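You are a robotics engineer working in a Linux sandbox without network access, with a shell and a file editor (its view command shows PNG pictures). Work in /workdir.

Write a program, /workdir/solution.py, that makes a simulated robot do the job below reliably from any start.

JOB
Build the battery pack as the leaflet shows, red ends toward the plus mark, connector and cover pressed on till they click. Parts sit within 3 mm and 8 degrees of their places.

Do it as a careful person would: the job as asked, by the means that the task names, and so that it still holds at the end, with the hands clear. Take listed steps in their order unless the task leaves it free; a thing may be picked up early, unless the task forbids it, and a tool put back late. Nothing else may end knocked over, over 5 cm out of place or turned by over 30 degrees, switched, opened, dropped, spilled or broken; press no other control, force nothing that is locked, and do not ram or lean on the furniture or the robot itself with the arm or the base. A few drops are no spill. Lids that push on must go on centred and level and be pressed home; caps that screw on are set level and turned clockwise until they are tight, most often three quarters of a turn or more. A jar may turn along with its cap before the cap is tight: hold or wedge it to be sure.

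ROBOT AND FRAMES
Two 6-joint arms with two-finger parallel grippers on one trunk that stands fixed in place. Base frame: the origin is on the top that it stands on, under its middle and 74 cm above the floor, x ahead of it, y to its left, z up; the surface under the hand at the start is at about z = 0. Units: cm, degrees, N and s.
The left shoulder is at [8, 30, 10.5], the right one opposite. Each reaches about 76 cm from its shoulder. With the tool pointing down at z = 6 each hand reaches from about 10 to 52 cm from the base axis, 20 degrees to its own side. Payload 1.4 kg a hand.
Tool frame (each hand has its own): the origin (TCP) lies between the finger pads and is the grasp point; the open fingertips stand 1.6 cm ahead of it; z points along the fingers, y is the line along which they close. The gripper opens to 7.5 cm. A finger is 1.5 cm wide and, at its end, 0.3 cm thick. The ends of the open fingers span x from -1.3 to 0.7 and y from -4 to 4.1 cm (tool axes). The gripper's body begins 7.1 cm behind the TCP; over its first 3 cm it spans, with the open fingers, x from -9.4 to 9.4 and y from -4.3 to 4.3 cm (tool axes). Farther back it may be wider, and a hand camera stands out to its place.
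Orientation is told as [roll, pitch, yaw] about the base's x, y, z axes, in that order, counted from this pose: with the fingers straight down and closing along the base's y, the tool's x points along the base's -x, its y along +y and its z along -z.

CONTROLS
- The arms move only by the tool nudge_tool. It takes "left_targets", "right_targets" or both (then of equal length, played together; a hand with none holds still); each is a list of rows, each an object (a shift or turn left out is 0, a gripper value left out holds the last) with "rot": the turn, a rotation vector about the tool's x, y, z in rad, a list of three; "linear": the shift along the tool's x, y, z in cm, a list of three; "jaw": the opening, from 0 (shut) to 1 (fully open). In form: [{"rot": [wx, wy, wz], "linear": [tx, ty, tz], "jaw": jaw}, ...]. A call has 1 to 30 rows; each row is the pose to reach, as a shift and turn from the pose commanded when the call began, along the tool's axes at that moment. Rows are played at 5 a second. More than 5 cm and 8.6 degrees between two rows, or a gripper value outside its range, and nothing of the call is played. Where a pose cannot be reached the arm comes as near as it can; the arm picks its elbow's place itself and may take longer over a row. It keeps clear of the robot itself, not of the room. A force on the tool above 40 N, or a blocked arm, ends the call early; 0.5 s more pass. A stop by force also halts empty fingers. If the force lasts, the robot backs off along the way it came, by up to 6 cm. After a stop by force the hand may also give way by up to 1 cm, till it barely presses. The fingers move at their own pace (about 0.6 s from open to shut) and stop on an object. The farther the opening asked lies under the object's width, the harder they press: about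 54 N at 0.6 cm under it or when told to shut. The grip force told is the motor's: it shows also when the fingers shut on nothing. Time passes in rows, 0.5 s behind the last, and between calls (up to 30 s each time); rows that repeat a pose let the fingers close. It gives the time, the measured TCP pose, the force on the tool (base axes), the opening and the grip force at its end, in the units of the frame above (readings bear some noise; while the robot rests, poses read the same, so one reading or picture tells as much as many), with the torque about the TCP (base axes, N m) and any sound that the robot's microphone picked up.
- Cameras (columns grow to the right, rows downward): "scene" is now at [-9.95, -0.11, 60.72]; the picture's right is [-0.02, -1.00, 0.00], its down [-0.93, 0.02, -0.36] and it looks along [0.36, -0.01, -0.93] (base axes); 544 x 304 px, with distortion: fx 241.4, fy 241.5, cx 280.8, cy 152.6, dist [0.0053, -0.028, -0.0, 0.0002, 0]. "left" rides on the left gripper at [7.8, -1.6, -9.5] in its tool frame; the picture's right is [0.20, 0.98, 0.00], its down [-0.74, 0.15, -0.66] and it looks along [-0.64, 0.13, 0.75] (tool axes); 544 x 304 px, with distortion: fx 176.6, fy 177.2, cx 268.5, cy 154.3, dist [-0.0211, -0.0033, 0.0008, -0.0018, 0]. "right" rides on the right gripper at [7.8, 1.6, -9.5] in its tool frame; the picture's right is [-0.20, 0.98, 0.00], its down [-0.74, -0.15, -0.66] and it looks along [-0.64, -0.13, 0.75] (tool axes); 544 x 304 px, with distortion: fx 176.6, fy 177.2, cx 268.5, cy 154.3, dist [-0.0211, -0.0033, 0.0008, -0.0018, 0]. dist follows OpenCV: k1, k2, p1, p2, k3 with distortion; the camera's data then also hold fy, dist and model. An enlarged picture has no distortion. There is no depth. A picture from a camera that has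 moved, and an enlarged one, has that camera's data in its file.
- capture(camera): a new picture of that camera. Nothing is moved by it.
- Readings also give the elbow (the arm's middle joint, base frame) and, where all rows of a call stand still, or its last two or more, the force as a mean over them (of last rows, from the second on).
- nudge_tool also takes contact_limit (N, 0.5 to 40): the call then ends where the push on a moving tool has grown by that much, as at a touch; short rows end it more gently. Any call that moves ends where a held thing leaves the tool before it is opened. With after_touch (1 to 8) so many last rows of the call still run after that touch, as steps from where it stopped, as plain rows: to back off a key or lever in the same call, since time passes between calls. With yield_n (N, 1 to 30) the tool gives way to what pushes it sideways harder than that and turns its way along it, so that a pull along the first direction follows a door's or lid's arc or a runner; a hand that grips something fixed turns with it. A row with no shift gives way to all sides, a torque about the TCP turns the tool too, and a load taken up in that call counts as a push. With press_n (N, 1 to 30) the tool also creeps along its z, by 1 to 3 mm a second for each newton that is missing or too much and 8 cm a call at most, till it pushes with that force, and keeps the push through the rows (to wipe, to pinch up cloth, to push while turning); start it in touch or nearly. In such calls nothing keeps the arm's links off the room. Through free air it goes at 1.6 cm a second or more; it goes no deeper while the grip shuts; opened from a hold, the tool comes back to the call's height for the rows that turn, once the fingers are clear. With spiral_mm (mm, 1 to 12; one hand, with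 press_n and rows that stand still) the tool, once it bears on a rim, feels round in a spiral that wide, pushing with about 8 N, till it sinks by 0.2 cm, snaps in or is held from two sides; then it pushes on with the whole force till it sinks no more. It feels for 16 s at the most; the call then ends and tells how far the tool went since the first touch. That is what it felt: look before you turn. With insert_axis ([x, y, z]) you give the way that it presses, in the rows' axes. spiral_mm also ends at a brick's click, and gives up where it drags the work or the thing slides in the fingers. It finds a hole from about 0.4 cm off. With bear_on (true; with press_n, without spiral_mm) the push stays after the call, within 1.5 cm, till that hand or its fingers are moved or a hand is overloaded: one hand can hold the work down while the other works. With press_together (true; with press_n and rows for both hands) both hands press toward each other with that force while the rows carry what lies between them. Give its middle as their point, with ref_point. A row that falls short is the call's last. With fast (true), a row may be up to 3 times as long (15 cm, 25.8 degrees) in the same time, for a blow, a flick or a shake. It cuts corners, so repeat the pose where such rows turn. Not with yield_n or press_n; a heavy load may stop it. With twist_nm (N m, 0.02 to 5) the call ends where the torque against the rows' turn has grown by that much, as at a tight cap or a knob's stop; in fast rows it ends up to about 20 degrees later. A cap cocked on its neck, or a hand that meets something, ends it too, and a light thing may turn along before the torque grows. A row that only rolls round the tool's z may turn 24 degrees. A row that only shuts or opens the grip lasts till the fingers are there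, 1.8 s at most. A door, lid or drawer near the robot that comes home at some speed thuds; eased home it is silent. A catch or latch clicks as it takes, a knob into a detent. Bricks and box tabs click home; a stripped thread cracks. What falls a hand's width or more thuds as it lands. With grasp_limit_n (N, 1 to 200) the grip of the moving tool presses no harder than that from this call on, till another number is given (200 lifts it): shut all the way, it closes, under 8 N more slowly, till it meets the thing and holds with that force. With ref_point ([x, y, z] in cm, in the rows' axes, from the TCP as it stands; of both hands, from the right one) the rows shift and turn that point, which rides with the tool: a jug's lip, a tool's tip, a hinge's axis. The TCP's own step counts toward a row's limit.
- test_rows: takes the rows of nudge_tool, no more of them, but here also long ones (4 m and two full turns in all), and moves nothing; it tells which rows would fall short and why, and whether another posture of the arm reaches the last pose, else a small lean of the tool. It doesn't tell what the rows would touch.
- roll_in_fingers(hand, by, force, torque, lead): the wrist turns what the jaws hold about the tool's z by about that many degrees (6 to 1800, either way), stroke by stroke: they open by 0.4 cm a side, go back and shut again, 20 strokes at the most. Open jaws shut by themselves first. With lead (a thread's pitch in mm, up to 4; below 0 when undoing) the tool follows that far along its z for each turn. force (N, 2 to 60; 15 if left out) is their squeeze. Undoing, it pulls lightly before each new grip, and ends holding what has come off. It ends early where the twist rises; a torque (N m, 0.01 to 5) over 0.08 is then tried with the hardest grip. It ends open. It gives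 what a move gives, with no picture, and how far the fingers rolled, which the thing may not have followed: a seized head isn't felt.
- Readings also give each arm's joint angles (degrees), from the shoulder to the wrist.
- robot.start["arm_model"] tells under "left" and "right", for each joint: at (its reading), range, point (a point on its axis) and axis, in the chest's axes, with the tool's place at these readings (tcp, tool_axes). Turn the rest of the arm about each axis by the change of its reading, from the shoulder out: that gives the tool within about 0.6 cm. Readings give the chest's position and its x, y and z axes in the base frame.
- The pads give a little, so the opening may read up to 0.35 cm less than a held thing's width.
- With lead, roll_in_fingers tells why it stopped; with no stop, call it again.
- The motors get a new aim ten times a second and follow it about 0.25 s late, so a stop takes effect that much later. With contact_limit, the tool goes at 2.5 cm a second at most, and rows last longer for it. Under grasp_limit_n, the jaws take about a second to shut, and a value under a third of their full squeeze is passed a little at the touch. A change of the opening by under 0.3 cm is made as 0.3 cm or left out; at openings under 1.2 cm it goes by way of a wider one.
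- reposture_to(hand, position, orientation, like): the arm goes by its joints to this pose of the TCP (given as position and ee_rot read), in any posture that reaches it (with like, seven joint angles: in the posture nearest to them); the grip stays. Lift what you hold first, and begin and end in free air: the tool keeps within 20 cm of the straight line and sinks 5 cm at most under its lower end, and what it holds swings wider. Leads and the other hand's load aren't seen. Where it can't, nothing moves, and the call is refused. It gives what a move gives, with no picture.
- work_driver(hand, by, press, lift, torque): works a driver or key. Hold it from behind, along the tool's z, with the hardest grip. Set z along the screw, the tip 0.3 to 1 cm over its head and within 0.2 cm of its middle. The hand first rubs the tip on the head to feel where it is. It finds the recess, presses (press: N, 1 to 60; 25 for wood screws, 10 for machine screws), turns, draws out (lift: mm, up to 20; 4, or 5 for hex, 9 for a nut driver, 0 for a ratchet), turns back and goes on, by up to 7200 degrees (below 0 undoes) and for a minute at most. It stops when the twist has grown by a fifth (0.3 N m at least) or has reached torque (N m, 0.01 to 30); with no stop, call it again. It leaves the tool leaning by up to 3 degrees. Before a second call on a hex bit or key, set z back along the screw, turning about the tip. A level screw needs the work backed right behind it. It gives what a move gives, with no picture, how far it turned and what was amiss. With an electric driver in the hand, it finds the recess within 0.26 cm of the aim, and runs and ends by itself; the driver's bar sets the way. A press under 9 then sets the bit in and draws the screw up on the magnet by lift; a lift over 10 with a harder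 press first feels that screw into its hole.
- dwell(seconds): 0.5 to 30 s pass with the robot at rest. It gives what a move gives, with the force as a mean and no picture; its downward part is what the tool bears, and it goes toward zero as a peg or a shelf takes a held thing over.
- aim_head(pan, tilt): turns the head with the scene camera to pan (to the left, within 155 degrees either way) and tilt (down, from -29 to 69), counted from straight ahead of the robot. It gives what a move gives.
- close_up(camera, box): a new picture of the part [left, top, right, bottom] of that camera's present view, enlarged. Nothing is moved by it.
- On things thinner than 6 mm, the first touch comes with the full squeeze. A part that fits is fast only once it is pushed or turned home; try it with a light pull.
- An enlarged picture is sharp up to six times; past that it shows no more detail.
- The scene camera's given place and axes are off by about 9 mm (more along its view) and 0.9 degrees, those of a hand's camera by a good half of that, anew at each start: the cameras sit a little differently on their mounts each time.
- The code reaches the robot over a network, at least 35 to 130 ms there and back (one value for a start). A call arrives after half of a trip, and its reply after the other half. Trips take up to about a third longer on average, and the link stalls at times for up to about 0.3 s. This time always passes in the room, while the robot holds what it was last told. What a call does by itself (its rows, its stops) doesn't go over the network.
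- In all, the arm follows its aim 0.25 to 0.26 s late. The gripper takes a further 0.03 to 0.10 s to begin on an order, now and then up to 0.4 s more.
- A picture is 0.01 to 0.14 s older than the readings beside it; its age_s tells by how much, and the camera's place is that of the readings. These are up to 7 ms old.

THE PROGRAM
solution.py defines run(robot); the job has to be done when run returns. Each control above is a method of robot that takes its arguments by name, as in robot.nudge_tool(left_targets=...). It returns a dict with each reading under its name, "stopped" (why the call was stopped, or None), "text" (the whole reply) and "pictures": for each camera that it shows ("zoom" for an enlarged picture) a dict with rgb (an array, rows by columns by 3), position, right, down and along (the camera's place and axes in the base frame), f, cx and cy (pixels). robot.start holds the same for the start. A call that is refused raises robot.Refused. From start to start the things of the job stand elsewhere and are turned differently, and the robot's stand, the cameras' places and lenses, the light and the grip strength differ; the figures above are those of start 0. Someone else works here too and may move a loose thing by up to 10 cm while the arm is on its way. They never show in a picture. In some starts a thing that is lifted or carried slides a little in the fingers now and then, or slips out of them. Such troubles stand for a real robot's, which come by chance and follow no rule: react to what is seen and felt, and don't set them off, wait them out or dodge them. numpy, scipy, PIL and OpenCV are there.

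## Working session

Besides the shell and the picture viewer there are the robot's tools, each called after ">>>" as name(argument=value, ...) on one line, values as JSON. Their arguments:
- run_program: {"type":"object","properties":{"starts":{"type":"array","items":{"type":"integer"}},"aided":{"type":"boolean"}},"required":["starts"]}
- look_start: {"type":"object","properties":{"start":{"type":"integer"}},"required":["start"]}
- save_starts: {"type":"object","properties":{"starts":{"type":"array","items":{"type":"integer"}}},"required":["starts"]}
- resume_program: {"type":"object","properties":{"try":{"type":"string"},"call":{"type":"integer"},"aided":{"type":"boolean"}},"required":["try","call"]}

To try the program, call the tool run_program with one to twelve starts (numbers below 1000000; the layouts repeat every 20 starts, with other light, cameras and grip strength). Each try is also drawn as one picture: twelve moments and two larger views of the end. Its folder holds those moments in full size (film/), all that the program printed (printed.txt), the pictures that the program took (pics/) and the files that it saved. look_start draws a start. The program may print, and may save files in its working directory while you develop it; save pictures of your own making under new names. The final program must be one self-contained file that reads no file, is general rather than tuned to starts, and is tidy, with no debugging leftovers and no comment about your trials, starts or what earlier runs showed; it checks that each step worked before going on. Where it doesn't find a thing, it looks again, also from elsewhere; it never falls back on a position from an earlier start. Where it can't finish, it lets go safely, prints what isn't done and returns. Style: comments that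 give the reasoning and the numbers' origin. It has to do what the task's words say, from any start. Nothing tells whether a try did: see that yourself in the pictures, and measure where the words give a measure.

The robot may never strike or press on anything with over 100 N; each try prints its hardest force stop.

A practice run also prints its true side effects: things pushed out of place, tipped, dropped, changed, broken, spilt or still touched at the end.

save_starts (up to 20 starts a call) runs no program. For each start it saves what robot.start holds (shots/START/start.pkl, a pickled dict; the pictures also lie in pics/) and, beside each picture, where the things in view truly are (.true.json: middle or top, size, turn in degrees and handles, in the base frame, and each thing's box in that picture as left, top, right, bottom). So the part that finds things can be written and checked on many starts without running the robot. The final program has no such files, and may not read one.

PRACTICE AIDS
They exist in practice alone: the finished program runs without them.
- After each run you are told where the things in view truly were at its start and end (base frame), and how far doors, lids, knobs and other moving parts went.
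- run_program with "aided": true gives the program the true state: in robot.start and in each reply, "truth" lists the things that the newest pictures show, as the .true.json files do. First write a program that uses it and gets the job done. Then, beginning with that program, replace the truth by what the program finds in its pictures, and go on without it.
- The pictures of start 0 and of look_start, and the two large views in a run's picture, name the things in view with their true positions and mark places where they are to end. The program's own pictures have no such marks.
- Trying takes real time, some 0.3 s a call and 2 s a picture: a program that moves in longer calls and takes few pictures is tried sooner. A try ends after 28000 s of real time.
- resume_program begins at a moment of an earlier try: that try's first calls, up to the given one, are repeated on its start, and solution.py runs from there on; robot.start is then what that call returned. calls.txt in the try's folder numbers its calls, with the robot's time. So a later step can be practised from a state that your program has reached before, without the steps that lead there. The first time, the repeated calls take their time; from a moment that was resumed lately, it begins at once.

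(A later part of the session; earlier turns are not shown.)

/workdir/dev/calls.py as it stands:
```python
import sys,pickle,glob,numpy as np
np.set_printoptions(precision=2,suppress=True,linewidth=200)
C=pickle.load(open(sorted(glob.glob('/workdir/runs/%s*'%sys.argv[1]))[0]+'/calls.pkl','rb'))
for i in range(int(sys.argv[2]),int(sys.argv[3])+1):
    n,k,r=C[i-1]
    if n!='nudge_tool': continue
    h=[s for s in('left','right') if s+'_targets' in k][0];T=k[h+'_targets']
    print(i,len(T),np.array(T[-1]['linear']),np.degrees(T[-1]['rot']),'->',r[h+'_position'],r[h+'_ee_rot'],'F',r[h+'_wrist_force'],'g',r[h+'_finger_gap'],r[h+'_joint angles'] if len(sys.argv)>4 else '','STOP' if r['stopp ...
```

>>> run_program(starts=[2,3,6,8,10,12,13,14,15,16,18,19], aided=true)

```text
start 2: the program ran to its end; ended at 508 s after 421 calls; force stops 0; side effects: pack link1 is still touched; picture: runs/028_start2/film.png
truly, at the start (base frame, cm): battery cell middle [25.9, 27.5, 1.5], turned 90.0 degrees; battery cell middle [25.9, 22.9, 1.5], turned 90.0 degrees; battery cell middle [25.9, 18.3, 1.5], turned 90.0 degrees; battery cell middle [25.9, 13.7, 1.5], turned 90.0 degrees; battery cell middle [25.9, 9.1, 1.5], turned 90.0 degrees; battery cell middle [26.2, 2.2, 1.4], turned 90.0 degrees; blue contact plate middle [25.9, -11.9, 1.4], turned -90.0 degrees; white contact plate middle [25.9, -17.1, 1.4], turned -90.0 degrees; protection board middle [37.7, -15.1, 0.9], turned 0.0 degrees; battery connector middle [51.6, -5.5, 0.8], turned -139.0 degrees; battery cover middle [48.5, 14.1, 0.6], turned -82.0 degrees; lid hinge middle [38.9, 41.0, 1.4], turned 0.0 degrees; coin cell middle [31.4, 38.0, 1.0], turned -90.0 degrees; port board middle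 [31.4, 43.5, 1.3], turned -90.0 degrees; lid hinge middle [38.9, 46.0, 1.4], turned 0.0 degrees; radio card middle [31.4, 50.0, 1.0], turned -90.0 degrees
truly, at the end (base frame, cm): battery cell middle [25.9, 27.5, 1.5], turned 90.0 degrees; battery cell middle [25.9, 22.9, 1.5], turned 90.0 degrees; battery cell middle [25.9, 18.3, 1.5], turned 90.0 degrees; battery cell middle [25.9, 13.7, 1.5], turned 90.0 degrees; battery cell middle [25.9, 9.1, 1.5], turned 90.0 degrees; battery cell middle [26.2, 2.2, 1.4], turned 90.0 degrees; blue contact plate middle [37.9, 15.7, 2.1], turned 90.0 degrees; white contact plate middle [37.8, 8.5, 2.1], turned -89.0 degrees; white contact plate middle [40.2, 1.5, 5.9], turned -90.0 degrees; red contact plate middle [25.9, -6.7, 1.4], turned -90.0 degrees; protection board middle [40.7, 5.1, 2.1], turned 90.0 degrees; battery connector middle [51.6, -5.5, 0.8], turned -139.0 degrees; battery cover middle [48.5, 14.1, 0.6], turned -82.0 degrees; memory stick middle [24.6, 55.0, 1.0], turned -90.0 degrees; memory stick middle [24.6, 44.8, 1.0], turned -90.0 degrees; radio card middle [31.4, 50.0, 1.0], turned -90.0 degrees
RuntimeError('holding')

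start 3: the program ran to its end; ended at 170 s after 124 calls; force stops 0; side effects: none; picture: runs/028_start3/film.png
truly, at the start (base frame, cm): battery cell middle [25.9, 22.5, 1.5], turned 90.0 degrees; battery cell middle [25.9, 17.9, 1.5], turned 90.0 degrees; battery cell middle [25.9, 13.3, 1.5], turned 90.0 degrees; battery cell middle [25.9, 8.7, 1.5], turned 90.0 degrees; battery cell middle [25.9, 4.1, 1.5], turned 90.0 degrees; battery cell middle [25.9, -0.5, 1.5], turned 90.0 degrees; blue contact plate middle [25.9, -16.9, 1.4], turned -90.0 degrees; white contact plate middle [25.9, -22.1, 1.4], turned -90.0 degrees; protection board middle [36.6, -27.7, 0.9], turned -44.0 degrees; battery connector middle [35.3, -18.3, 0.8], turned 131.0 degrees; battery cover middle [47.6, 3.3, 0.6], turned -91.0 degrees; lid hinge middle [38.9, 36.0, 1.4], turned 0.0 degrees; coin cell middle [31.4, 33.0, 1.0], turned -90.0 degrees; lid hinge middle [38.9, 41.0, 1.4], turned 0.0 degrees; port board middle [31.4, 38.5, 1.3], turned -90.0 degrees; speaker middle [38.9, 47.3, 1.4], turned -90.0 degrees
truly, at the end (base frame, cm): battery cell middle [25.9, 22.5, 1.5], turned 90.0 degrees; battery cell middle [25.9, 17.9, 1.5], turned 90.0 degrees; battery cell middle [25.9, 13.3, 1.5], turned 90.0 degrees; battery cell middle [25.9, 8.7, 1.5], turned 90.0 degrees; battery cell middle [25.9, 4.1, 1.5], turned 90.0 degrees; battery cell middle [25.9, -0.5, 1.5], turned 90.0 degrees; blue contact plate middle [25.9, -16.9, 1.4], turned -90.0 degrees; white contact plate middle [25.9, -22.1, 1.4], turned -90.0 degrees; protection board middle [36.6, -27.7, 0.9], turned -44.0 degrees; battery connector middle [35.3, -18.3, 0.8], turned 131.0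 degrees; battery cover middle [47.6, 3.3, 0.6], turned -91.0 degrees; memory stick middle [24.6, 39.8, 1.0], turned -90.0 degrees; port board middle [31.4, 38.5, 1.3], turned -90.0 degrees; memory stick middle [24.6, 50.0, 1.0], turned -90.0 degrees; radio card middle [31.4, 45.0, 1.0], turned -90.0 degrees; coin cell middle [31.4, 33.0, 1.0], turned -90.0 degrees
Trouble("the board isn't to be made out")

start 6: the program ran to its end; ended at 576 s after 467 calls; force stops 0; side effects: pack link1 is still touched; picture: runs/028_start6/film.png
truly, at the start (base frame, cm): battery cell middle [25.9, 27.5, 1.5], turned 90.0 degrees; battery cell middle [25.9, 22.9, 1.5], turned 90.0 degrees; battery cell middle [25.9, 18.3, 1.5], turned 90.0 degrees; battery cell middle [25.9, 13.7, 1.5], turned 90.0 degrees; battery cell middle [25.9, 9.1, 1.5], turned 90.0 degrees; battery cell middle [25.9, 4.5, 1.5], turned 90.0 degrees; blue contact plate middle [25.9, -11.9, 1.4], turned -90.0 degrees; white contact plate middle [25.9, -17.1, 1.4], turned -90.0 degrees; red contact plate middle [25.9, -6.7, 1.4], turned -90.0 degrees; protection board middle [42.8, -21.6, 0.9], turned -32.0 degrees; battery connector middle [32.9, -23.0, 0.8], turned -138.0 degrees; battery cover middle [47.7, 19.5, 0.6], turned -81.0 degrees; lid hinge middle [38.9, 41.0, 1.4], turned 0.0 degrees; coin cell middle [31.4, 38.0, 1.0], turned -90.0 degrees; port board middle [31.4, 43.5, 1.3], turned -90.0 degrees; lid hinge middle [38.9, 46.0, 1.4], turned 0.0 degrees
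truly, at the end (base frame, cm): battery cell middle [25.9, 27.5, 1.5], turned 90.0 degrees; battery cell middle [25.9, 22.9, 1.5], turned 90.0 degrees; battery cell middle [25.9, 18.3, 1.5], turned 90.0 degrees; battery cell middle [25.9, 13.7, 1.5], turned 90.0 degrees; battery cell middle [25.9, 9.1, 1.5], turned 90.0 degrees; battery cell middle [25.9, 4.5, 1.5], turned 90.0 degrees; blue contact plate middle [37.8, 15.7, 2.1], turned 90.0 degrees; white contact plate middle [37.8, 8.5, 2.1], turned -89.0 degrees; white contact plate middle [40.3, 1.7, 5.8], turned -90.0 degrees; red contact plate middle [25.9, -6.7, 1.4], turned -90.0 degrees; protection board middle [40.7, 5.1, 2.1], turned 90.0 degrees; battery connector middle [32.9, -23.0, 0.8], turned -138.0 degrees; battery cover middle [47.7, 19.5, 0.6], turned -81.0 degrees; memory stick middle [24.6, 55.0, 1.0], turned -90.0 degrees; memory stick middle [24.6, 44.8, 1.0], turned -90.0 degrees; radio card middle [31.4, 50.0, 1.0], turned -90.0 degrees
Trouble("the white plate doesn't go into its seat")

start 8: the program ran to its end; ended at 657 s after 486 calls; force stops 0; side effects: pack connector is still touched; picture: runs/028_start8/film.png
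truly, at the start (base frame, cm): battery cell middle [25.9, 12.5, 1.5], turned 90.0 degrees; battery cell middle [25.9, 7.9, 1.5], turned 90.0 degrees; battery cell middle [25.9, 3.3, 1.5], turned 90.0 degrees; battery cell middle [25.9, -1.3, 1.5], turned 90.0 degrees; battery cell middle [25.9, -5.9, 1.5], turned 90.0 degrees; battery cell middle [25.9, -10.5, 1.5], turned 90.0 degrees; blue contact plate middle [25.9, -26.9, 1.4], turned -90.0 degrees; white contact plate middle [25.9, -16.5, 1.4], turned -90.0 degrees; white contact plate middle [25.9, -32.1, 1.4], turned -90.0 degrees; red contact plate middle [25.9, -21.7, 1.4], turned -90.0 degrees; protection board middle [31.6, -39.7, 0.9], turned 166.0 degrees; battery connector middle [51.6, -22.3, 0.8], turned -7.0 degrees; battery cover middle [48.0, -5.2, 0.6], turned 82.0 degrees; lid hinge middle [38.9, 31.0, 1.4], turned 0.0 degrees; lid hinge middle [38.9, 26.0, 1.4], turned 0.0 degrees; speaker middle [38.9, 37.3, 1.4], turned -90.0 degrees
truly, at the end (base frame, cm): battery cell middle [36.8, -2.8, 2.1], turned 0.0 degrees; battery cell middle [39.0, -2.9, 2.1], turned 180.0 degrees; battery cell middle [39.0, -10.0, 2.1], turned -180.0 degrees; battery cell middle [36.8, -17.1, 2.1], turned 0.0 degrees; battery cell middle [39.0, -17.2, 2.1], turned 0.0 degrees; battery cell middle [36.7, -10.0, 2.1], turned 180.0 degrees; blue contact plate middle [37.8, 0.7, 2.1], turned -90.0 degrees; white contact plate middle [37.9, -13.5, 2.1], turned -91.0 degrees; white contact plate middle [37.9, -6.5, 2.1], turned -91.0 degrees; red contact plate middle [37.9, -20.7, 2.1], turned -90.0 degrees; protection board middle [40.6, -9.9, 2.1], turned -90.0 degrees; battery connector middle [38.5, -22.4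, 4.9], turned 89.0 degrees; battery cover middle [48.0, -5.2, 0.6], turned 82.0 degrees; memory stick middle [24.6, 40.0, 1.0], turned -90.0 degrees; processor middle [31.4, 41.8, 1.0], turned 0.0 degrees; radio card middle [31.4, 35.0, 1.0], turned -90.0 degrees
RuntimeError('holding')

start 10: the program ran to its end; ended at 772 s after 555 calls; force stops 0; side effects: none; picture: runs/028_start10/film.png
truly, at the start (base frame, cm): battery cell middle [20.9, 17.5, 1.5], turned 90.0 degrees; battery cell middle [20.9, 12.9, 1.5], turned 90.0 degrees; battery cell middle [21.3, 8.3, 1.5], turned 90.0 degrees; battery cell middle [20.9, 3.7, 1.5], turned 90.0 degrees; battery cell middle [20.9, -0.9, 1.5], turned 90.0 degrees; battery cell middle [20.9, -5.5, 1.5], turned 90.0 degrees; blue contact plate middle [20.9, -21.9, 1.4], turned -90.0 degrees; white contact plate middle [20.9, -11.5, 1.4], turned -90.0 degrees; white contact plate middle [20.9, -27.1, 1.4], turned -90.0 degrees; red contact plate middle [20.9, -16.7, 1.4], turned -90.0 degrees; protection board middle [34.1, -25.4, 0.9], turned 1.0 degrees; battery connector middle [26.9, -33.5, 0.8], turned -146.0 degrees; battery cover middle [42.2, 6.8, 0.6], turned -86.0 degrees; lid hinge middle [33.9, 31.0, 1.4], turned 0.0 degrees; lid hinge middle [33.9, 36.0, 1.4], turned 0.0 degrees; flat battery middle [42.4, 41.0, 1.3], turned -90.0 degrees
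truly, at the end (base frame, cm): blue contact plate middle [20.9, -21.9, 1.4], turned -90.0 degrees; battery connector middle [33.3, -17.3, 2.0], turned -91.0 degrees; battery cover middle [33.3, -5.0, 2.9], turned -90.0 degrees; memory stick middle [19.6, 45.0, 1.0], turned -90.0 degrees; processor middle [26.4, 46.8, 1.0], turned 0.0 degrees; radio card middle [26.4, 40.0, 1.0], turned -90.0 degrees; memory stick middle [19.6, 34.8, 1.0], turned -90.0 degrees; speaker middle [33.9, 47.5, 1.4], turned -90.0 degrees; speaker middle [33.9, 42.3, 1.4], turned -90.0 degrees; port board middle [26.4, 33.5, 1.3], turned -90.0 degrees; lid hinge middle [33.9, 36.0, 1.4], turned 0.0 degrees; coin cell middle [26.4, 28.0, 1.0], turned -90.0 degrees; lid hinge middle [33.9, 31.0, 1.4], turned 0.0 degrees; flat battery middle [42.4, 41.0, 1.3], turned -90.0 degrees

start 12: the program ran to its end; ended at 891 s after 657 calls; force stops 0; side effects: none; picture: runs/028_start12/film.png
truly, at the start (base frame, cm): battery cell middle [20.9, 22.5, 1.5], turned 90.0 degrees; battery cell middle [20.9, 17.9, 1.5], turned 90.0 degrees; battery cell middle [20.9, 13.3, 1.5], turned 90.0 degrees; battery cell middle [20.8, 8.7, 1.5], turned 90.0 degrees; battery cell middle [20.9, 4.1, 1.5], turned 90.0 degrees; battery cell middle [20.9, -0.5, 1.5], turned 90.0 degrees; blue contact plate middle [20.9, -16.9, 1.4], turned -90.0 degrees; white contact plate middle [20.9, -6.5, 1.4], turned -90.0 degrees; white contact plate middle [20.9, -22.1, 1.4], turned -90.0 degrees; red contact plate middle [20.9, -11.7, 1.4], turned -90.0 degrees; protection board middle [33.4, -23.6, 0.9], turned 29.0 degrees; battery connector middle [8.2, 2.0, 0.8], turned 35.0 degrees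; battery cover middle [43.9, 9.0, 0.6], turned -90.0 degrees; lid hinge middle [33.9, 36.0, 1.4], turned 0.0 degrees; lid hinge middle [33.9, 41.0, 1.4], turned 0.0 degrees; coin cell middle [26.4, 33.0, 1.0], turned -90.0 degrees
truly, at the end (base frame, cm): battery connector middle [33.3, -12.3, 2.0], turned -90.0 degrees; battery cover middle [33.3, 0.0, 2.9], turned -90.0 degrees; memory stick middle [19.6, 50.0, 1.0], turned -90.0 degrees; processor middle [26.4, 51.8, 1.0], turned 0.0 degrees; memory stick middle [19.6, 39.8, 1.0], turned -90.0 degrees; radio card middle [26.4, 45.0, 1.0], turned -90.0 degrees; port board middle [26.4, 38.5, 1.3], turned -90.0 degrees; speaker middle [33.9, 52.5, 1.4], turned -90.0 degrees; speaker middle [33.9, 47.3, 1.4], turned -90.0 degrees; lid hinge middle [33.9, 41.0, 1.4], turned 0.0 degrees; coin cell middle [26.4, 33.0, 1.0], turned -90.0 degrees; lid hinge middle [33.9, 36.0, 1.4], turned 0.0 degrees; flat battery middle [42.4, 46.0, 1.3], turned -90.0 degrees

start 13: the program ran to its end; ended at 327 s after 230 calls; force stops 0; side effects: pack plus is still touched; picture: runs/028_start13/film.png
truly, at the start (base frame, cm): battery cell middle [25.9, 27.5, 1.5], turned 90.0 degrees; battery cell middle [25.9, 22.9, 1.5], turned 90.0 degrees; battery cell middle [25.9, 18.3, 1.5], turned 90.0 degrees; battery cell middle [25.9, 13.7, 1.5], turned 90.0 degrees; battery cell middle [25.9, 9.1, 1.5], turned 90.0 degrees; battery cell middle [25.6, 2.6, 1.4], turned 86.0 degrees; white contact plate middle [25.9, -17.1, 1.4], turned -90.0 degrees; protection board middle [36.4, -21.8, 0.9], turned -100.0 degrees; battery connector middle [26.9, -28.6, 0.8], turned 124.0 degrees; battery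 cover middle [48.3, 15.2, 0.6], turned -89.0 degrees; lid hinge middle [38.9, 41.0, 1.4], turned 0.0 degrees; coin cell middle [31.4, 38.0, 1.0], turned -90.0 degrees; port board middle [31.4, 43.5, 1.3], turned -90.0 degrees; lid hinge middle [38.9, 46.0, 1.4], turned 0.0 degrees; memory stick middle [24.6, 44.8, 1.0], turned -90.0 degrees; radio card middle [31.4, 50.0, 1.0], turned -90.0 degrees
truly, at the end (base frame, cm): battery cell middle [25.9, 27.5, 1.5], turned 90.0 degrees; battery cell middle [25.9, 22.9, 1.5], turned 90.0 degrees; battery cell middle [25.9, 18.3, 1.5], turned 90.0 degrees; battery cell middle [25.9, 13.7, 1.5], turned 90.0 degrees; battery cell middle [25.9, 9.1, 1.5], turned 90.0 degrees; battery cell middle [25.6, 2.6, 1.4], turned 86.0 degrees; blue contact plate middle [37.8, 15.6, 2.1], turned 90.0 degrees; white contact plate middle [37.8, 8.5, 2.1], turned -90.0 degrees; white contact plate middle [37.9, 1.5, 2.1], turned -91.0 degrees; red contact plate middle [38.2, -5.7, 5.1], turned -91.0 degrees; protection board middle [40.7, 5.1, 2.1], turned -90.0 degrees; battery connector middle [26.9, -28.6, 0.8], turned 124.0 degrees; battery cover middle [48.3, 15.2, 0.6], turned -89.0 degrees; memory stick middle [24.6, 55.0, 1.0], turned -90.0 degrees; memory stick middle [24.6, 44.8, 1.0], turned -90.0 degrees; radio card middle [31.4, 50.0, 1.0], turned -90.0 degrees
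RuntimeError('holding')

start 14: the program ran to its end; ended at 244 s after 172 calls; force stops 0; side effects: pack link0 is still touched; picture: runs/028_start14/film.png
truly, at the start (base frame, cm): battery cell middle [20.9, 17.5, 1.5], turned 90.0 degrees; battery cell middle [20.9, 12.9, 1.5], turned 90.0 degrees; battery cell middle [20.9, 8.3, 1.5], turned 90.0 degrees; battery cell middle [20.9, 3.7, 1.5], turned 90.0 degrees; battery cell middle [20.9, -0.9, 1.5], turned 90.0 degrees; battery cell middle [20.9, -5.5, 1.5], turned 90.0 degrees; blue contact plate middle [20.9, -21.9, 1.4], turned -90.0 degrees; white contact plate middle [20.9, -11.5, 1.4], turned -90.0 degrees; white contact plate middle [20.9, -27.1, 1.4], turned -90.0 degrees; red contact plate middle [20.9, -16.7, 1.4], turned -90.0 degrees; protection board middle [23.0, -37.6, 0.9], turned 90.0 degrees; battery connector middle [33.6, -24.5, 0.8], turned 101.0 degrees; battery cover middle [41.2, 12.6, 0.6], turned -90.0 degrees; lid hinge middle [33.9, 31.0, 1.4], turned 0.0 degrees; lid hinge middle [33.9, 36.0, 1.4], turned 0.0 degrees; flat battery middle [42.4, 41.0, 1.3], turned -90.0 degrees
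truly, at the end (base frame, cm): battery cell middle [20.9, 17.5, 1.5], turned 90.0 degrees; battery cell middle [20.9, 12.9, 1.5], turned 90.0 degrees; battery cell middle [20.9, 8.3, 1.5], turned 90.0 degrees; battery cell middle [20.9, 3.7, 1.5], turned 90.0 degrees; battery cell middle [20.9, -0.9, 1.5], turned 90.0 degrees; battery cell middle [20.9, -5.5, 1.5], turned 90.0 degrees; blue contact plate middle [32.9, 5.7, 2.1], turned -90.0 degrees; white contact plate middle [33.2, -1.4, 5.1], turned -91.0 degrees; white contact plate middle [20.9, -27.1, 1.4], turned -90.0 degrees; red contact plate middle [20.9, -16.7, 1.4], turned -90.0 degrees; protection board middle [35.7, -5.0, 2.1], turned -90.0 degrees; battery connector middle [33.6, -24.5, 0.8], turned 101.0 degrees; battery cover middle [41.2, 12.6, 0.6], turned -90.0 degrees; memory stick middle [19.6, 45.0, 1.0], turned -90.0 degrees; processor middle [26.4, 46.8, 1.0], turned 0.0 degrees; radio card middle [26.4, 40.0, 1.0], turned -90.0 degrees
RuntimeError('holding')

start 15: the program ran to its end; ended at 957 s after 647 calls; force stops 0; side effects: none; picture: runs/028_start15/film.png
truly, at the start (base frame, cm): battery cell middle [25.9, 22.5, 1.5], turned 90.0 degrees; battery cell middle [25.9, 17.9, 1.5], turned 90.0 degrees; battery cell middle [25.9, 13.3, 1.5], turned 90.0 degrees; battery cell middle [25.9, 8.7, 1.5], turned 90.0 degrees; battery cell middle [25.9, 4.1, 1.5], turned 90.0 degrees; battery cell middle [25.9, -0.5, 1.5], turned 90.0 degrees; blue contact plate middle [25.9, -16.9, 1.4], turned -90.0 degrees; white contact plate middle [25.9, -6.5, 1.4], turned -90.0 degrees; white contact plate middle [25.9, -22.1, 1.4], turned -90.0 degrees; red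 contact plate middle [25.9, -11.7, 1.4], turned -90.0 degrees; protection board middle [39.0, -22.3, 0.9], turned -16.0 degrees; battery connector middle [51.3, -27.4, 0.8], turned -12.0 degrees; battery cover middle [48.5, 10.5, 0.6], turned -96.0 degrees; lid hinge middle [38.9, 36.0, 1.4], turned 0.0 degrees; coin cell middle [31.4, 33.0, 1.0], turned -90.0 degrees; lid hinge middle [38.9, 41.0, 1.4], turned 0.0 degrees
truly, at the end (base frame, cm): battery cell middle [36.7, -0.1, 2.1], turned 0.0 degrees; battery connector middle [38.3, -12.4, 2.1], turned 90.0 degrees; battery cover middle [38.2, 0.0, 2.9], turned -90.0 degrees; memory stick middle [24.6, 50.0, 1.0], turned -90.0 degrees; memory stick middle [24.6, 39.8, 1.0], turned -90.0 degrees; processor middle [31.4, 51.8, 1.0], turned 0.0 degrees; radio card middle [31.4, 45.0, 1.0], turned -90.0 degrees; port board middle [31.4, 38.5, 1.3], turned -90.0 degrees; speaker middle [38.9, 52.5, 1.4], turned -90.0 degrees; speaker middle [38.9, 47.3, 1.4], turned -90.0 degrees; coin cell middle [31.4, 33.0, 1.0], turned -90.0 degrees; lid hinge middle [38.9, 41.0, 1.4], turned 0.0 degrees; lid hinge middle [38.9, 36.0, 1.4], turned 0.0 degrees; flat battery middle [47.4, 46.0, 1.3], turned -90.0 degrees
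Trouble("the fingers didn't close on the cover")

start 16: the program ran to its end; ended at 686 s after 490 calls; force stops 0; side effects: none; picture: runs/028_start16/film.png
truly, at the start (base frame, cm): battery cell middle [25.9, 22.5, 1.5], turned 90.0 degrees; battery cell middle [25.9, 17.9, 1.5], turned 90.0 degrees; battery cell middle [25.6, 13.3, 1.5], turned 90.0 degrees; battery cell middle [25.9, 8.7, 1.5], turned 90.0 degrees; battery cell middle [25.9, 4.1, 1.5], turned 90.0 degrees; battery cell middle [26.0, -0.5, 1.5], turned 90.0 degrees; blue contact plate middle [25.9, -16.9, 1.4], turned -90.0 degrees; white contact plate middle [25.9, -6.5, 1.4], turned -90.0 degrees; white contact plate middle [25.9, -22.1, 1.4], turned -90.0 degrees; red contact plate middle [25.9, -11.7, 1.4], turned -90.0 degrees; protection board middle [45.2, -14.7, 1.2], turned -115.0 degrees; battery connector middle [34.3, -18.3, 0.8], turned -54.0 degrees; battery cover middle [47.6, 10.7, 0.6], turned -90.0 degrees; lid hinge middle [38.9, 36.0, 1.4], turned 0.0 degrees; coin cell middle [31.4, 33.0, 1.0], turned -90.0 degrees; lid hinge middle [38.9, 41.0, 1.4], turned 0.0 degrees
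truly, at the end (base frame, cm): protection board middle [40.6, 0.0, 2.1], turned -90.0 degrees; battery connector middle [38.3, -12.3, 2.0], turned -91.0 degrees; battery cover middle [38.3, 0.0, 2.9], turned -90.0 degrees; memory stick middle [24.6, 50.0, 1.0], turned -90.0 degrees; memory stick middle [24.6, 39.8, 1.0], turned -90.0 degrees; processor middle [31.4, 51.8, 1.0], turned 0.0 degrees; radio card middle [31.4, 45.0, 1.0], turned -90.0 degrees; port board middle [31.4, 38.5, 1.3], turned -90.0 degrees; speaker middle [38.9, 52.5, 1.4], turned -90.0 degrees; speaker middle [38.9, 47.3, 1.4], turned -90.0 degrees; coin cell middle [31.4, 33.0, 1.0], turned -90.0 degrees; lid hinge middle [38.9, 41.0, 1.4], turned 0.0 degrees; lid hinge middle [38.9, 36.0, 1.4], turned 0.0 degrees; flat battery middle [47.4, 46.0, 1.3], turned -90.0 degrees

start 18: the program ran to its end; ended at 898 s after 691 calls; force stops 0; side effects: none; picture: runs/028_start18/film.png
truly, at the start (base frame, cm): battery cell middle [25.9, 32.5, 1.5], turned 90.0 degrees; battery cell middle [25.9, 27.9, 1.5], turned 90.0 degrees; battery cell middle [26.4, 23.3, 1.5], turned 90.0 degrees; battery cell middle [25.9, 18.7, 1.5], turned 90.0 degrees; battery cell middle [25.9, 14.1, 1.5], turned 90.0 degrees; battery cell middle [26.0, 6.6, 1.4], turned 91.0 degrees; blue contact plate middle [25.9, -6.9, 1.4], turned -90.0 degrees; white contact plate middle [25.9, 3.5, 1.4], turned -90.0 degrees; white contact plate middle [25.9, -12.1, 1.4], turned -90.0 degrees; red contact plate middle [25.9, -1.7, 1.4], turned -90.0 degrees; protection board middle [28.6, -22.6, 0.9], turned -45.0 degrees; battery connector middle [18.2, -0.1, 0.8], turned 27.0 degrees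; battery cover middle [46.3, 22.9, 0.6], turned -73.0 degrees; coin cell middle [31.4, 43.0, 1.0], turned -90.0 degrees; lid hinge middle [38.9, 46.0, 1.4], turned 0.0 degrees; port board middle [31.4, 48.5, 1.3], turned -90.0 degrees
truly, at the end (base frame, cm): battery cell middle [39.0, 2.9, 2.1], turned 0.0 degrees; battery cell middle [38.9, 17.1, 2.1], turned 180.0 degrees; battery connector middle [38.3, -2.3, 2.0], turned 90.0 degrees; battery cover middle [38.3, 10.0, 2.9], turned -90.0 degrees; leaflet middle [64.4, 16.6, 13.3], turned -89.0 degrees; coin cell middle [31.4, 43.0, 1.0], turned -90.0 degrees; lid hinge middle [38.9, 46.0, 1.4], turned 0.0 degrees; port board middle [31.4, 48.5, 1.3], turned -90.0 degrees; lid hinge middle [38.9, 51.0, 1.4], turned 0.0 degrees
Trouble("the cover isn't to be made out")

start 19: the program ran to its end; ended at 669 s after 478 calls; force stops 0; side effects: none; picture: runs/028_start19/film.png
truly, at the start (base frame, cm): battery cell middle [20.9, 17.5, 1.5], turned 90.0 degrees; battery cell middle [20.9, 12.9, 1.5], turned 90.0 degrees; battery cell middle [20.9, 8.3, 1.5], turned 90.0 degrees; battery cell middle [20.9, 3.7, 1.5], turned 90.0 degrees; battery cell middle [20.9, -0.9, 1.5], turned 90.0 degrees; battery cell middle [20.9, -5.5, 1.5], turned 90.0 degrees; blue contact plate middle [20.9, -21.9, 1.4], turned -90.0 degrees; white contact plate middle [20.9, -11.5, 1.4], turned -90.0 degrees; white contact plate middle [20.9, -27.1, 1.4], turned -90.0 degrees; red contact plate middle [20.9, -16.7, 1.4], turned -90.0 degrees; protection board middle [1.8, -13.0, 0.9], turned -32.0 degrees; battery connector middle [38.5, -33.7, 0.8], turned 22.0 degrees; battery cover middle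 [43.4, 17.9, 0.7], turned -94.0 degrees; lid hinge middle [33.9, 31.0, 1.4], turned 0.0 degrees; lid hinge middle [33.9, 36.0, 1.4], turned 0.0 degrees; flat battery middle [42.4, 41.0, 1.3], turned -90.0 degrees
truly, at the end (base frame, cm): battery connector middle [33.3, -17.3, 2.0], turned 89.0 degrees; battery cover middle [33.3, -5.0, 2.9], turned -90.0 degrees; memory stick middle [19.6, 45.0, 1.0], turned -90.0 degrees; processor middle [26.4, 46.8, 1.0], turned 0.0 degrees; radio card middle [26.4, 40.0, 1.0], turned -90.0 degrees; memory stick middle [19.6, 34.8, 1.0], turned -90.0 degrees; speaker middle [33.9, 47.5, 1.4], turned -90.0 degrees; speaker middle [33.9, 42.3, 1.4], turned -90.0 degrees; port board middle [26.4, 33.5, 1.3], turned -90.0 degrees; lid hinge middle [33.9, 36.0, 1.4], turned 0.0 degrees; coin cell middle [26.4, 28.0, 1.0], turned -90.0 degrees; lid hinge middle [33.9, 31.0, 1.4], turned 0.0 degrees; flat battery middle [42.4, 41.0, 1.3], turned -90.0 degrees
```

```bash
cd /workdir && python3 dev/tr.py 028 | cut -c1-230
```

```text
== 028_start10 ['end t=619']
 38 r board   mv0.3 q0.69,0.60 snd0.15 held[-0.1 +0.0 -0.2 +0.0]>[-0.0 -0.1 -0.1 +0.0] qj0.70 x4 left0.48,0.21,0.2 end[-0.0 +0.1 +0.0]t0 seen z0.14 ['TROUBLE no grasp brings the blue plate to its seat']
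445 l cover   mv0.0 q0.84,0.98 snd held[+0.1 +0.1 +0.2 +0.0]>[+0.0 -0.1 +0.1 +0.0] qj0.25 x3 left0.05,0.08,0.15 end[-0.0 +0.0 +0.2]t0 seen z ["TROUBLE the jig isn't to be made out"]
495 r cover   mv18.5 q0.17 snd held[]>[] qj x0 left end[-0.0 +0.0 +0.2]t0 seen z ["TROUBLE the cover isn't to be made out"]
521 r cover   mv18.9 q snd held[]>[] qj x0 left end[-0.0 +0.0 +0.2]t0 seen z ["TROUBLE the cover isn't where it was", 'TROUBLE no grasp brings the cover to its seat']
== 028_start12 ['end t=739']
108 r white p mv31.1 q0.58 snd0.42 held[]>[] qj x0 left end[-12.0 -10.1 -0.7]t0 seen z ["TROUBLE the fingers didn't close on the white plate"]
413 r cell    mv0.1 q0.49 snd0.92 held[]>[] qj x0 left end[-2.2 +0.1 +0.0]t0 seen z ['TROUBLE the fingers have met something on their way down']
532 l cover   mv0.1 q1.00,0.64 snd held[-0.1 +0.0 +0.1 +0.0]>[-0.1 -0.1 -0.0 +0.0] qj0.23 x2 left0.51,0.29,0.23 end[-0.0 +0.0 +0.2]t0 seen z ["TROUBLE the jig isn't to be made out"]
586 r cover   mv34.3 q snd held[]>[] qj x0 left end[-0.0 +0.0 +0.2]t0 seen z ["TROUBLE the cover isn't where it was"]
618 r cover   mv44.9 q snd held[]>[] qj x0 left end[-0.0 +0.0 +0.2]t0 seen z ["TROUBLE the cover isn't where it was", 'TROUBLE no grasp brings the cover to its seat']
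== 028_start13 ['end t=303']
161 r red pla mv0.2 q0.89,0.49 snd0.03 held[+0.0 -0.0 -0.0 +1.0]>[+0.1 -0.1 -0.1 +0.0] qj0.65 x11 left0.8,0.77,0.74,0.82,1.3,0.81,0.79,0.77,0.84,1.25,0.81,0.8,0.79,0.84,1.28,0.79,0.77,0.75,0.81 end[+0.1 -0.0 +1.2]t0 seen z ["TROUB
== 028_start14 ['end t=242']
 99 r white p mv0.2 q0.61,0.56 snd0.28 held[+0.2 -0.1 -0.2 +1.0]>[+0.1 -0.1 -0.1 +0.0] qj0.68 x10 left0.79,0.77,0.77,0.82,1.21,0.8,0.8,0.79,0.92,1.19,0.84,0.82,0.81,0.86,1.19,0.77,0.77,0.76,0.81 end[+0.1 -0.1 +1.1]t0 seen z ["TROU
== 028_start15 ['end t=735']
 72 l blue pl mv0.2 q0.84,0.51 snd0.69 held[-0.1 -0.1 -0.7 +0.0]>[-0.1 -0.1 -0.3 +0.0] qj0.60 x5 left0.97,1.,0.97,1.08,1.17,0.96,0.95,0.34,0.35 end[-0.1 +0.0 +0.0]t0 seen z0.1 
347 r cell    mv0.2 q0.54,0.47 snd0.39 held[-0.1 +0.1 -0.3 +1.0]>[-0.3 -0.0 +0.0 -1.0] qj0.48 x4 left0.34,0.34 end[-0.0 +0.1 +0.0]t0 seen z-0.1 
418 r connect mv0.2 q0.82,0.80 snd0.01 held[-0.1 +0.0 -0.0 +1.0]>[+0.1 -0.0 -0.2 +1.0] qj0.48 x4 left0.58,0.54,0.54,0.61,0.95,0.23,0.22,0.3 end[-0.0 -0.1 +0.1]t0 seen z0.19 ["TROUBLE the connector hasn't clicked"]
494 l cover   mv0.1 q1.00,0.99 snd held[-0.1 +0.1 +0.1 +0.0]>[+0.1 -0.0 -0.1 +1.0] qj0.24 x2 left0.36,0.33,0.4 end[-0.1 +0.0 +0.2]t0 seen z ["TROUBLE the jig isn't to be made out"]
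536 r cover   mv54.8 q snd held[]>[] qj x0 left end[-0.1 +0.0 +0.2]t0 seen z ["TROUBLE the cover isn't where it was"]
562 r cover   mv69.3 q0.48 snd held[]>[] qj x0 left end[-0.1 +0.0 +0.2]t0 seen z ["TROUBLE the fingers didn't close on the cover"]
600 r cover   mv57.4 q0.19 snd held[]>[] qj x0 left end[-0.1 +0.0 +0.2]t0 seen z ["TROUBLE the cover isn't to be made out"]
628 r cover   mv69.2 q0.49 snd held[]>[] qj x0 left end[-0.1 +0.0 +0.2]t0 seen z ["TROUBLE the fingers didn't close on the cover"]
== 028_start16 ['end t=591']
 38 r board   mv0.3 q0.48,0.62 snd-0.15 held[-0.1 -0.2 +0.6 +2.0]>[+0.0 -0.1 +0.4 +1.0] qj0.69 x2 left-0.02,-0.13,-0.11 end[-0.0 +0.0 +0.0]t0 seen z0.05 
 63 l blue pl mv0.3 q0.83,0.62 snd0.7 held[-0.3 +0.1 -0.6 +1.0]>[-0.1 -0.1 -0.4 +1.0] qj0.59 x4 left1.,0.96,1.01,1.09,1.49,0.98,0.97,0.36,0.46 end[-0.1 +0.0 +0.0]t0 seen z0.07 
102 l white p mv0.2 q0.59,0.60 snd0.55 held[+0.1 +0.2 -0.5 +1.0]>[+0.1 +0.1 -0.3 +1.0] qj0.65 x8 left0.94,0.96,0.91,1.,1.37,0.94,0.93,0.9,1.01,1.19,0.3,0.28,0.34 end[-0.0 -0.0 +0.0]t0 seen z0.02 
248 l cell    mv0.1 q0.62,0.37 snd0.33 held[+0.2 -0.0 -0.2 +0.0]>[+0.2 +0.2 -0.3 +1.0] qj0.40 x3 left0.59,0.64 end[-0.0 -0.1 +0.0]t0 seen z0.01 
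441 l cover   mv5.3 q0.95,0.96 snd held[-0.0 +0.1 +0.1 +0.0]>[+0.0 -0.1 -0.0 +0.0] qj0.28 x2 left0.19,0.42,0.21 end[-0.0 +0.0 +0.2]t0 seen z ["TROUBLE the jig isn't to be made out", 'TROUBLE no grasp brings the cover to its seat']
== 028_start18 ['end t=731']
110 l white p mv0.1 q0.36 snd1.15 held[]>[] qj x0 left end[-12.0 -3.0 -0.7]t0 seen z ['TROUBLE the fingers have met something on their way down']
275 l white p mv30.1 q snd held[]>[] qj x0 left end[-0.0 -7.1 +0.0]t0 seen z ["TROUBLE the white plate isn't where it was"]
582 l cover   mv0.1 q0.99,0.97 snd held[+0.3 -0.0 +0.1 +0.0]>[-0.0 -0.1 +0.0 +0.0] qj0.29 x5 left0.11,0.15,0.16 end[-0.0 +0.0 +0.2]t0 seen z ["TROUBLE the jig isn't to be made out"]
639 r cover   mv43.1 q snd held[]>[] qj x0 left end[-0.0 +0.0 +0.2]t0 seen z ["TROUBLE the cover isn't where it was"]
658 l cover   mv32.6 q0.20 snd held[]>[] qj x0 left end[-0.0 +0.0 +0.2]t0 seen z ["TROUBLE the cover isn't to be made out"]
688 l cover   mv6.7 q0.20 snd held[]>[] qj x0 left end[-0.0 +0.0 +0.2]t0 seen z ["TROUBLE the cover isn't to be made out"]
== 028_start19 ['end t=540']
417 l cover   mv0.3 q1.00,0.95 snd held[+0.1 -0.0 +0.2 +1.0]>[-0.0 -0.1 -0.0 +1.0] qj0.25 x3 left0.14,0.17,0.17 end[-0.0 +0.0 +0.2]t0 seen z ["TROUBLE the jig isn't to be made out", 'TROUBLE no grasp brings the cover to its seat']
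== 028_start2 ['end t=464']
187 r white p mv0.1 q0.40,0.27 snd-0.16 held[-2.2 -0.1 +0.2 +2.0]>[-2.2 +0.1 +0.1 +3.0] qj0.67 x24 left1.63,1.66,1.62,1.73,1.71,1.58,1.59,1.56,1.74,1.68,1.58,1.56,1.52,1.71,1.66,1.54,1.57,1.51,1.62 end[+2.2 -0.1 +1.8]t3 seen z ["T
== 028_start3 ['end t=217']
 38 l board   mv70.4 q0.06 snd held[]>[] qj x0 left end[-4.1 -27.7 -1.2]t0 seen z ["TROUBLE the board isn't to be made out"]
 56 l board   mv70.1 q0.24 snd held[]>[] qj x0 left end[-4.1 -27.7 -1.2]t0 seen z ["TROUBLE the board isn't to be made out"]
 72 l board   mv70.4 q0.23 snd held[]>[] qj x0 left end[-4.1 -27.7 -1.2]t0 seen z ["TROUBLE the board isn't to be made out"]
 88 l board   mv70.2 q0.08 snd held[]>[] qj x0 left end[-4.1 -27.7 -1.2]t0 seen z ["TROUBLE the board isn't to be made out"]
104 l board   mv70.0 q0.17 snd held[]>[] qj x0 left end[-4.1 -27.7 -1.2]t0 seen z ["TROUBLE the board isn't to be made out"]
121 l board   mv70.3 q0.11 snd held[]>[] qj x0 left end[-4.1 -27.7 -1.2]t0 seen z ["TROUBLE the board isn't to be made out"]
== 028_start6 ['end t=559']
 37 l board   mv64.7 q0.08 snd held[]>[] qj x0 left end[+2.1 -26.6 -1.2]t0 seen z ["TROUBLE the board isn't to be made out"]
 54 l board   mv64.7 q0.11 snd held[]>[] qj x0 left end[+2.1 -26.6 -1.2]t0 seen z ["TROUBLE the board isn't to be made out"]
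 70 l board   mv64.4 q0.19 snd held[]>[] qj x0 left end[+2.1 -26.6 -1.2]t0 seen z ["TROUBLE the board isn't to be made out"]
 87 l board   mv64.7 q0.16 snd held[]>[] qj x0 left end[+2.1 -26.6 -1.2]t0 seen z ["TROUBLE the board isn't to be made out"]
103 l board   mv64.7 q snd held[]>[] qj x0 left end[+2.1 -26.6 -1.2]t0 seen z ["TROUBLE the board isn't where it was"]
119 r board   mv1.5 q0.68,0.68 snd0.01 held[+0.0 -0.2 -0.0 +0.0]>[-0.1 -0.1 +0.0 +1.0] qj0.72 x2 left-0.01,0.04,-0.05 end[-0.1 +0.0 +0.0]t0 seen z-0.04 
234 r white p mv0.1 q0.35,0.24 snd0.13 held[+2.1 +0.1 -0.1 +1.0]>[+2.2 +0.0 +0.2 +2.0] qj0.64 x24 left1.62,1.61,1.58,1.78,1.75,1.57,1.56,1.55,1.79,1.66,1.51,1.49,1.48,1.67,1.67,1.51,1.49,1.45,1.69 end[+2.2 +0.0 +1.8]t2 seen z ["TR
== 028_start8 ['end t=558']
150 r white p mv34.6 q snd held[]>[] qj x0 left end[-0.0 -7.0 +0.0]t0 seen z ["TROUBLE the white plate isn't where it was"]
420 r connect mv0.2 q0.87,0.73 snd-0.0 held[-0.1 +0.1 +0.0 +0.0]>[+0.1 -0.0 -0.2 +1.0] qj0.50 x9 left0.63,0.59,0.56,0.68,0.86,0.63,0.61,0.59,0.69,0.9,0.6,0.63,0.59,0.68,0.97,0.62,0.57,0.57,0.69 end[+0.1 -0.0 +0.8]t1 seen z ["TROUB
```

```bash
cd /workdir && for s in 10 12 15 16 18 19; do echo "== $s"; grep -n "heard\|press \[\|place \(left\|right\) \|seated co" runs/028_start$s/notes.txt | grep -v "place left$" | cut -d: -f2- | cut -c1-150 | grep "heard\|press\|seated"; done; python3 dev/calls.py 028_start13 178 192
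```

```text
== 10
[430] seated connector [-0.03 -0.    0.18  0.   -0.07 -0.01]
[435]    press [-0.11 -0.03  0.22  0.08  0.01 -0.09] [-3.8, -0.7, 0.8]
[436]    press [-0.08 -0.03  0.2   0.08 -0.19 -0.09] [2.0, 1.7, 5.7]
[437]    press [-0.08  0.07  0.13  0.39 -0.19 -0.09] [2.4, 0.4, 12.2]
[438]    press [-0.11  0.16  0.08  0.88 -0.38 -0.08] [1.9, -0.1, 14.5]
[439]    press [-0.1   0.13  0.06  1.27 -0.58 -0.08] [1.5, 0.0, 19.5]
[440]    press [-0.08  0.06  0.04  1.37 -0.77 -0.18] [-0.5, -0.2, 21.7]
[441]    press [-0.19  0.16  0.    1.56 -0.67  0.02] [1.8, -1.2, 26.1]
[442]    press [-0.29  0.09 -0.12  1.56 -0.57  0.03] [0.7, -0.6, 29.2]
[443]    ! nudge_tool heard: snap
[443]    press [-0.39  0.07 -0.42  1.65 -0.27  0.04] [-0.4, -1.6, 32.4]
== 12
[519] seated connector [-0.01 -0.    0.13  0.    0.66  0.01]
[522]    press [ 0.1  -0.06  0.29 -0.11 -0.02 -0.05] [0.8, -2.1, 1.3]
[523]    press [ 0.16 -0.01  0.25 -0.38 -0.34  0.01] [3.2, -6.5, 3.9]
[524]    press [ 0.22  0.    0.18 -0.35 -0.94  0.01] [-2.7, 2.2, 5.2]
[525]    press [ 0.14 -0.05  0.15 -0.33 -1.15  0.02] [0.0, -1.7, 8.2]
[526]    press [ 0.11 -0.04  0.08 -0.77 -1.98 -0.05] [-1.4, 0.3, 10.4]
[527]    press [ 0.09 -0.07  0.03 -0.86 -2.28 -0.17] [-2.7, 1.7, 11.4]
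[528]    press [ 0.06 -0.11 -0.01 -0.74 -2.77 -0.26] [-2.3, -0.8, 14.4]
[529]    press [ 0.09 -0.06 -0.03 -1.21 -3.01 -0.22] [-2.7, 0.2, 14.5]
[530]    ! nudge_tool heard: snap
[530]    press [ 0.07 -0.04 -0.18 -1.2  -3.11 -0.22] [-5.2, 1.5, 17.1]
== 15
[464] seated connector [-0.03 -0.    0.19  0.    0.22 -0.01]
[467]    press [ 0.09  0.04  0.36  0.14 -0.27 -0.01] [-0.6, 1.3, 1.9]
[468]    press [ 0.07  0.14  0.03  0.23 -0.36  0.09] [2.4, 0.3, 3.9]
[469]    press [ 0.06  0.15 -0.02  0.42 -0.66 -0.01] [1.4, 0.8, 7.9]
[470]    press [ 0.04  0.29 -0.07  1.2  -1.18  0.  ] [1.7, 0.9, 10.7]
[471]    press [ 0.03  0.33 -0.12  1.4  -1.48  0.01] [1.5, 0.9, 12.2]
[472]    press [ 0.07  0.32 -0.15  1.69 -1.39  0.01] [-0.1, 0.3, 14.4]
[473]    press [-0.    0.39 -0.23  2.18 -1.6   0.13] [0.4, -0.2, 18.9]
[474]    press [-0.01  0.41 -0.26  2.27 -1.7   0.13] [0.8, 0.4, 21.5]
[475]    press [-0.03  0.39 -0.27  2.66 -1.71  0.14] [1.0, -0.2, 24.4]
[476]    press [-0.12  0.4  -0.32  2.87 -1.71  0.15] [0.6, -1.0, 27.1]
[477]    press [-0.2   0.37 -0.45  2.96 -1.71  0.15] [-0.8, -2.3, 29.0]
[478]    press [-0.27  0.37 -0.75  3.17 -1.22  0.15] [-2.0, -3.0, 31.5]
== 16
[431] seated connector [ 0.01 -0.    0.07  0.   -0.43 -0.01]
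[435]    press [ 0.05 -0.05  0.26  0.08 -0.19 -0.1 ] [-0.1, 0.5, -0.1]
[436]    press [ 0.07  0.04  0.05  0.08 -0.28 -0.  ] [2.0, 1.2, 5.4]
[437]    press [ 0.08  0.04 -0.01  0.28 -0.47  0.01] [1.8, 1.3, 8.7]
[438]    press [ 0.05  0.11 -0.08  0.48 -0.67  0.02] [3.1, 1.8, 12.6]
[439]    ! nudge_tool heard: snap
[439]    press [ 0.06  0.12 -0.23  0.88 -0.96  0.13] [1.6, -0.5, 14.1]
== 18
[566] seated connector [ 0.01  0.    0.15 -0.01 -0.13  0.02]
[571]    press [-0.01  0.03  0.25 -0.05 -0.07 -0.28] [1.9, -1.4, 0.7]
[572]    press [-0.11  0.01  0.17 -0.44 -0.08 -0.13] [-0.5, -0.1, 3.0]
[573]    press [-0.13 -0.01  0.13 -0.83 -0.49 -0.21] [0.2, -2.1, 5.3]
[574]    press [-0.13 -0.01  0.06 -1.02 -0.59 -0.24] [1.5, -2.1, 7.6]
[575]    press [-0.07  0.04 -0.02 -1.62 -0.8  -0.23] [1.8, -1.4, 9.9]
[576]    press [-0.14 -0.03 -0.02 -1.9  -1.11 -0.29] [-0.7, 0.3, 11.7]
[577]    press [-0.11 -0.05 -0.11 -2.1  -1.01 -0.32] [-0.8, 1.3, 14.1]
[578]    press [-0.13 -0.08 -0.15 -2.68 -1.33 -0.42] [-0.2, 0.7, 16.8]
[579]    press [-0.17 -0.09 -0.21 -2.99 -1.24 -0.47] [-0.5, 1.6, 19.2]
[580]    ! nudge_tool heard: snap
[580]    press [-0.27 -0.17 -0.28 -3.18 -1.34 -0.6 ] [0.4, 2.0, 20.9]
== 19
[402] seated connector [-0.01 -0.    0.16  0.   -0.04 -0.01]
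[406]    press [ 0.1   0.03  0.21  0.04 -0.07 -0.1 ] [-0.4, 0.3, 0.4]
[407]    press [ 0.05 -0.02  0.01  0.14  0.03 -0.2 ] [1.1, 1.0, 4.7]
[408]    press [ 0.05  0.04 -0.03  0.34  0.02 -0.2 ] [2.3, 0.9, 10.9]
[409]    press [ 0.01  0.12 -0.13  1.02 -0.21 -0.29] [2.1, -0.2, 14.5]
[410]    press [ 0.06  0.1  -0.21  1.11 -0.41 -0.29] [0.1, -0.4, 16.0]
[411]    press [-0.01  0.2  -0.25  1.29 -0.63 -0.18] [1.3, -1.2, 22.8]
[412]    press [-0.04  0.21 -0.31  1.67 -0.94 -0.17] [0.8, -0.6, 26.4]
[413]    press [-0.17  0.16 -0.5   1.58 -0.54 -0.19] [-1.4, -2.2, 28.4]
[414]    press [-0.26  0.12 -0.78  1.58 -0.43 -0.19] [-0.2, -1.8, 31.0]
[415]    ! nudge_tool heard: snap
[415]    press [-0.27  0.12 -0.88  1.88 -0.34 -0.19] [-1.6, -3.2, 35.3]
178 2 [ 0.05 -0.02  0.19] [0.12 0.26 0.07] -> [38.0, -5.99, 5.37] [1.3, -5.6, -3.1] F [0.5, 0.1, -0.1] g 0.28  
180 2 [ 0.05 -0.01  0.07] [0.18 0.38 0.07] -> [37.91, -6.04, 5.15] [0.7, -4.9, -3.0] F [-0.4, 0.3, -0.2] g 0.28  
182 5 [ 0.1  -0.02  1.21] [ 0.  0. -0.] -> [38.09, -5.94, 4.73] [1.1, -5.4, -3.1] F [4.0, 3.0, 6.1] g 0.28  
183 11 [ 0. -0. -0.] [ 0.  0. -0.] -> [38.06, -5.9, 4.71] [1.9, -5.5, -3.2] F [-0.8, -1.3, 3.8] g 0.28  
184 12 [ 0. -0. -0.] [ 0.  0. -0.] -> [38.2, -5.97, 4.67] [2.0, -5.8, -3.6] F [-2.2, -1.5, 2.9] g 0.28  
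185 3 [ 0.05 -0.01  0.6 ] [ 0.  0. -0.] -> [38.12, -5.86, 4.68] [2.0, -5.9, -3.5] F [-1.3, -1.1, 4.8] g 0.28  
187 3 [-0.29  0.1  -2.8 ] [0. 0. 0.] -> [38.06, -5.96, 7.05] [1.7, -5.4, -3.5] F [-0.1, 0.9, -0.8] g 0.28  
188 2 [ 0.22 -0.16  0.13] [ 0.89  0.81 -0.35] -> [37.85, -6.05, 7.2] [1.2, -5.1, -3.3] F [-1.7, -0.5, -0.6] g 0.28  
190 4 [0.22 0.02 2.06] [ 0.04 -0.13 -0.11] -> [37.93, -5.98, 5.64] [1.5, -5.5, -3.3] F [-0.1, 0.6, 0.3] g 0.28  
191 2 [0.06 0.02 0.25] [ 0.32  0.19 -0.19] -> [37.84, -5.97, 5.29] [1.1, -5.2, -3.1] F [0.7, 0.2, 0.7] g 0.28  
```

```bash
cd /workdir && for s in 2 6 12 18 8; do grep "sight_part white" runs/028_start$s/notes.txt | cut -c1-60|sed "s/^/$s /"; done; for s in 10 12 18 8 3; do grep -m1 "survey base" runs/028_start$s/notes.txt | sed "s/[()',]//g;s/ plate//g"; done
```

```text
2 [153]    fit81 sight_part white plate q0.61 n105 [0.03 0.01 
2 [190]    fit98 sight_part white plate q0.40 n106 [ 0.08  0. 
6 [195]    fit61 sight_part white plate q0.62 n101 [0.09 0.02 
6 [237]    fit86 sight_part white plate q0.35 n112 [ 0.01 -0.0
12 [111]    fit57 sight_part white plate q0.58 n119 [-0.27  0.0
12 [148]    fit58 sight_part white plate q0.60 n105 [-0.07 -0.0
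12 [175]    fit71 sight_part white plate q0.65 n115 [-0.07 -0.0
18 [112]    fit53 sight_part white plate q0.36 n113 [-0.16 -0.0
18 [135]    fit54 sight_part white plate q0.46 n114 [ 0.36 -0.0
18 [293]    fit119 sight_part white plate q0.62 n110 [ 0.04 -0.
8 [103]    fit49 sight_part white plate q0.64 n103 [-0.08 -0.0
8 [169]    fit78 sight_part white plate q0.54 n104 [-0.56  0.0
[13] survey base [-31.8    5.44   0.  ] 3 2 [cover 8.9 11.8 cell -12.2 -0.4 cell -11.8 13.4 cell -12.2 18.0 cell -12.3 8.8 cell -12.3 4.2 cell -12.2 22.6 board 1.1 -20.4 connector -6.2 -28.6 blue -12.1 -16.9 white -12.2 -6.4 white -12.2 -22.1 red -12.2 -11.7]
[13] survey base [-32.36  -0.78   0.  ] 3 2 [cover 10.6 9.0 cell -12.3 -0.5 cell -12.3 17.9 cell -12.3 13.3 cell -12.3 4.1 cell -12.4 8.7 cell -12.3 22.6 board 0.2 -23.6 connector -25.0 2.0 blue -12.1 -17.0 white -12.1 -22.1 white 18.6 -20.0 red -12.2 -11.7]
[13] survey base [-38.27  -9.99   0.01] 3 2 [cover 8.1 12.9 cell -12.2 -3.4 cell -12.2 18.0 cell -11.8 13.4 cell -12.3 4.2 cell -12.3 8.8 cell -12.3 22.7 board -9.2 -33.0 connector -20.0 -10.1 blue -12.1 -16.9 white -11.8 24.5 white -12.3 -22.1 red -12.2 -11.7]
[13] survey base [-39.6   10.28   0.02] 3 2 [cover 9.9 4.8 cell -12.4 17.9 cell -12.4 -0.5 cell -12.4 13.3 cell -12.4 4.1 cell -12.4 22.5 cell -12.4 8.7 board -6.6 -29.7 connector 13.5 -12.4 blue -12.4 -16.9 white -14.5 28.2 white -12.4 -6.5 red -12.4 -11.7]
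[13] survey base [-38.43  -0.42   0.01] 3 2 [cover 9.4 3.3 cell -12.3 -0.4 cell -12.3 18.0 cell -12.3 13.4 cell -12.4 8.8 cell -12.4 4.2 cell -12.3 22.6 board -13.0 41.7 connector -2.9 -18.3 blue -12.2 -16.9 white -12.4 -22.1 white -12.3 -6.4 red -12.3 -11.7]
```

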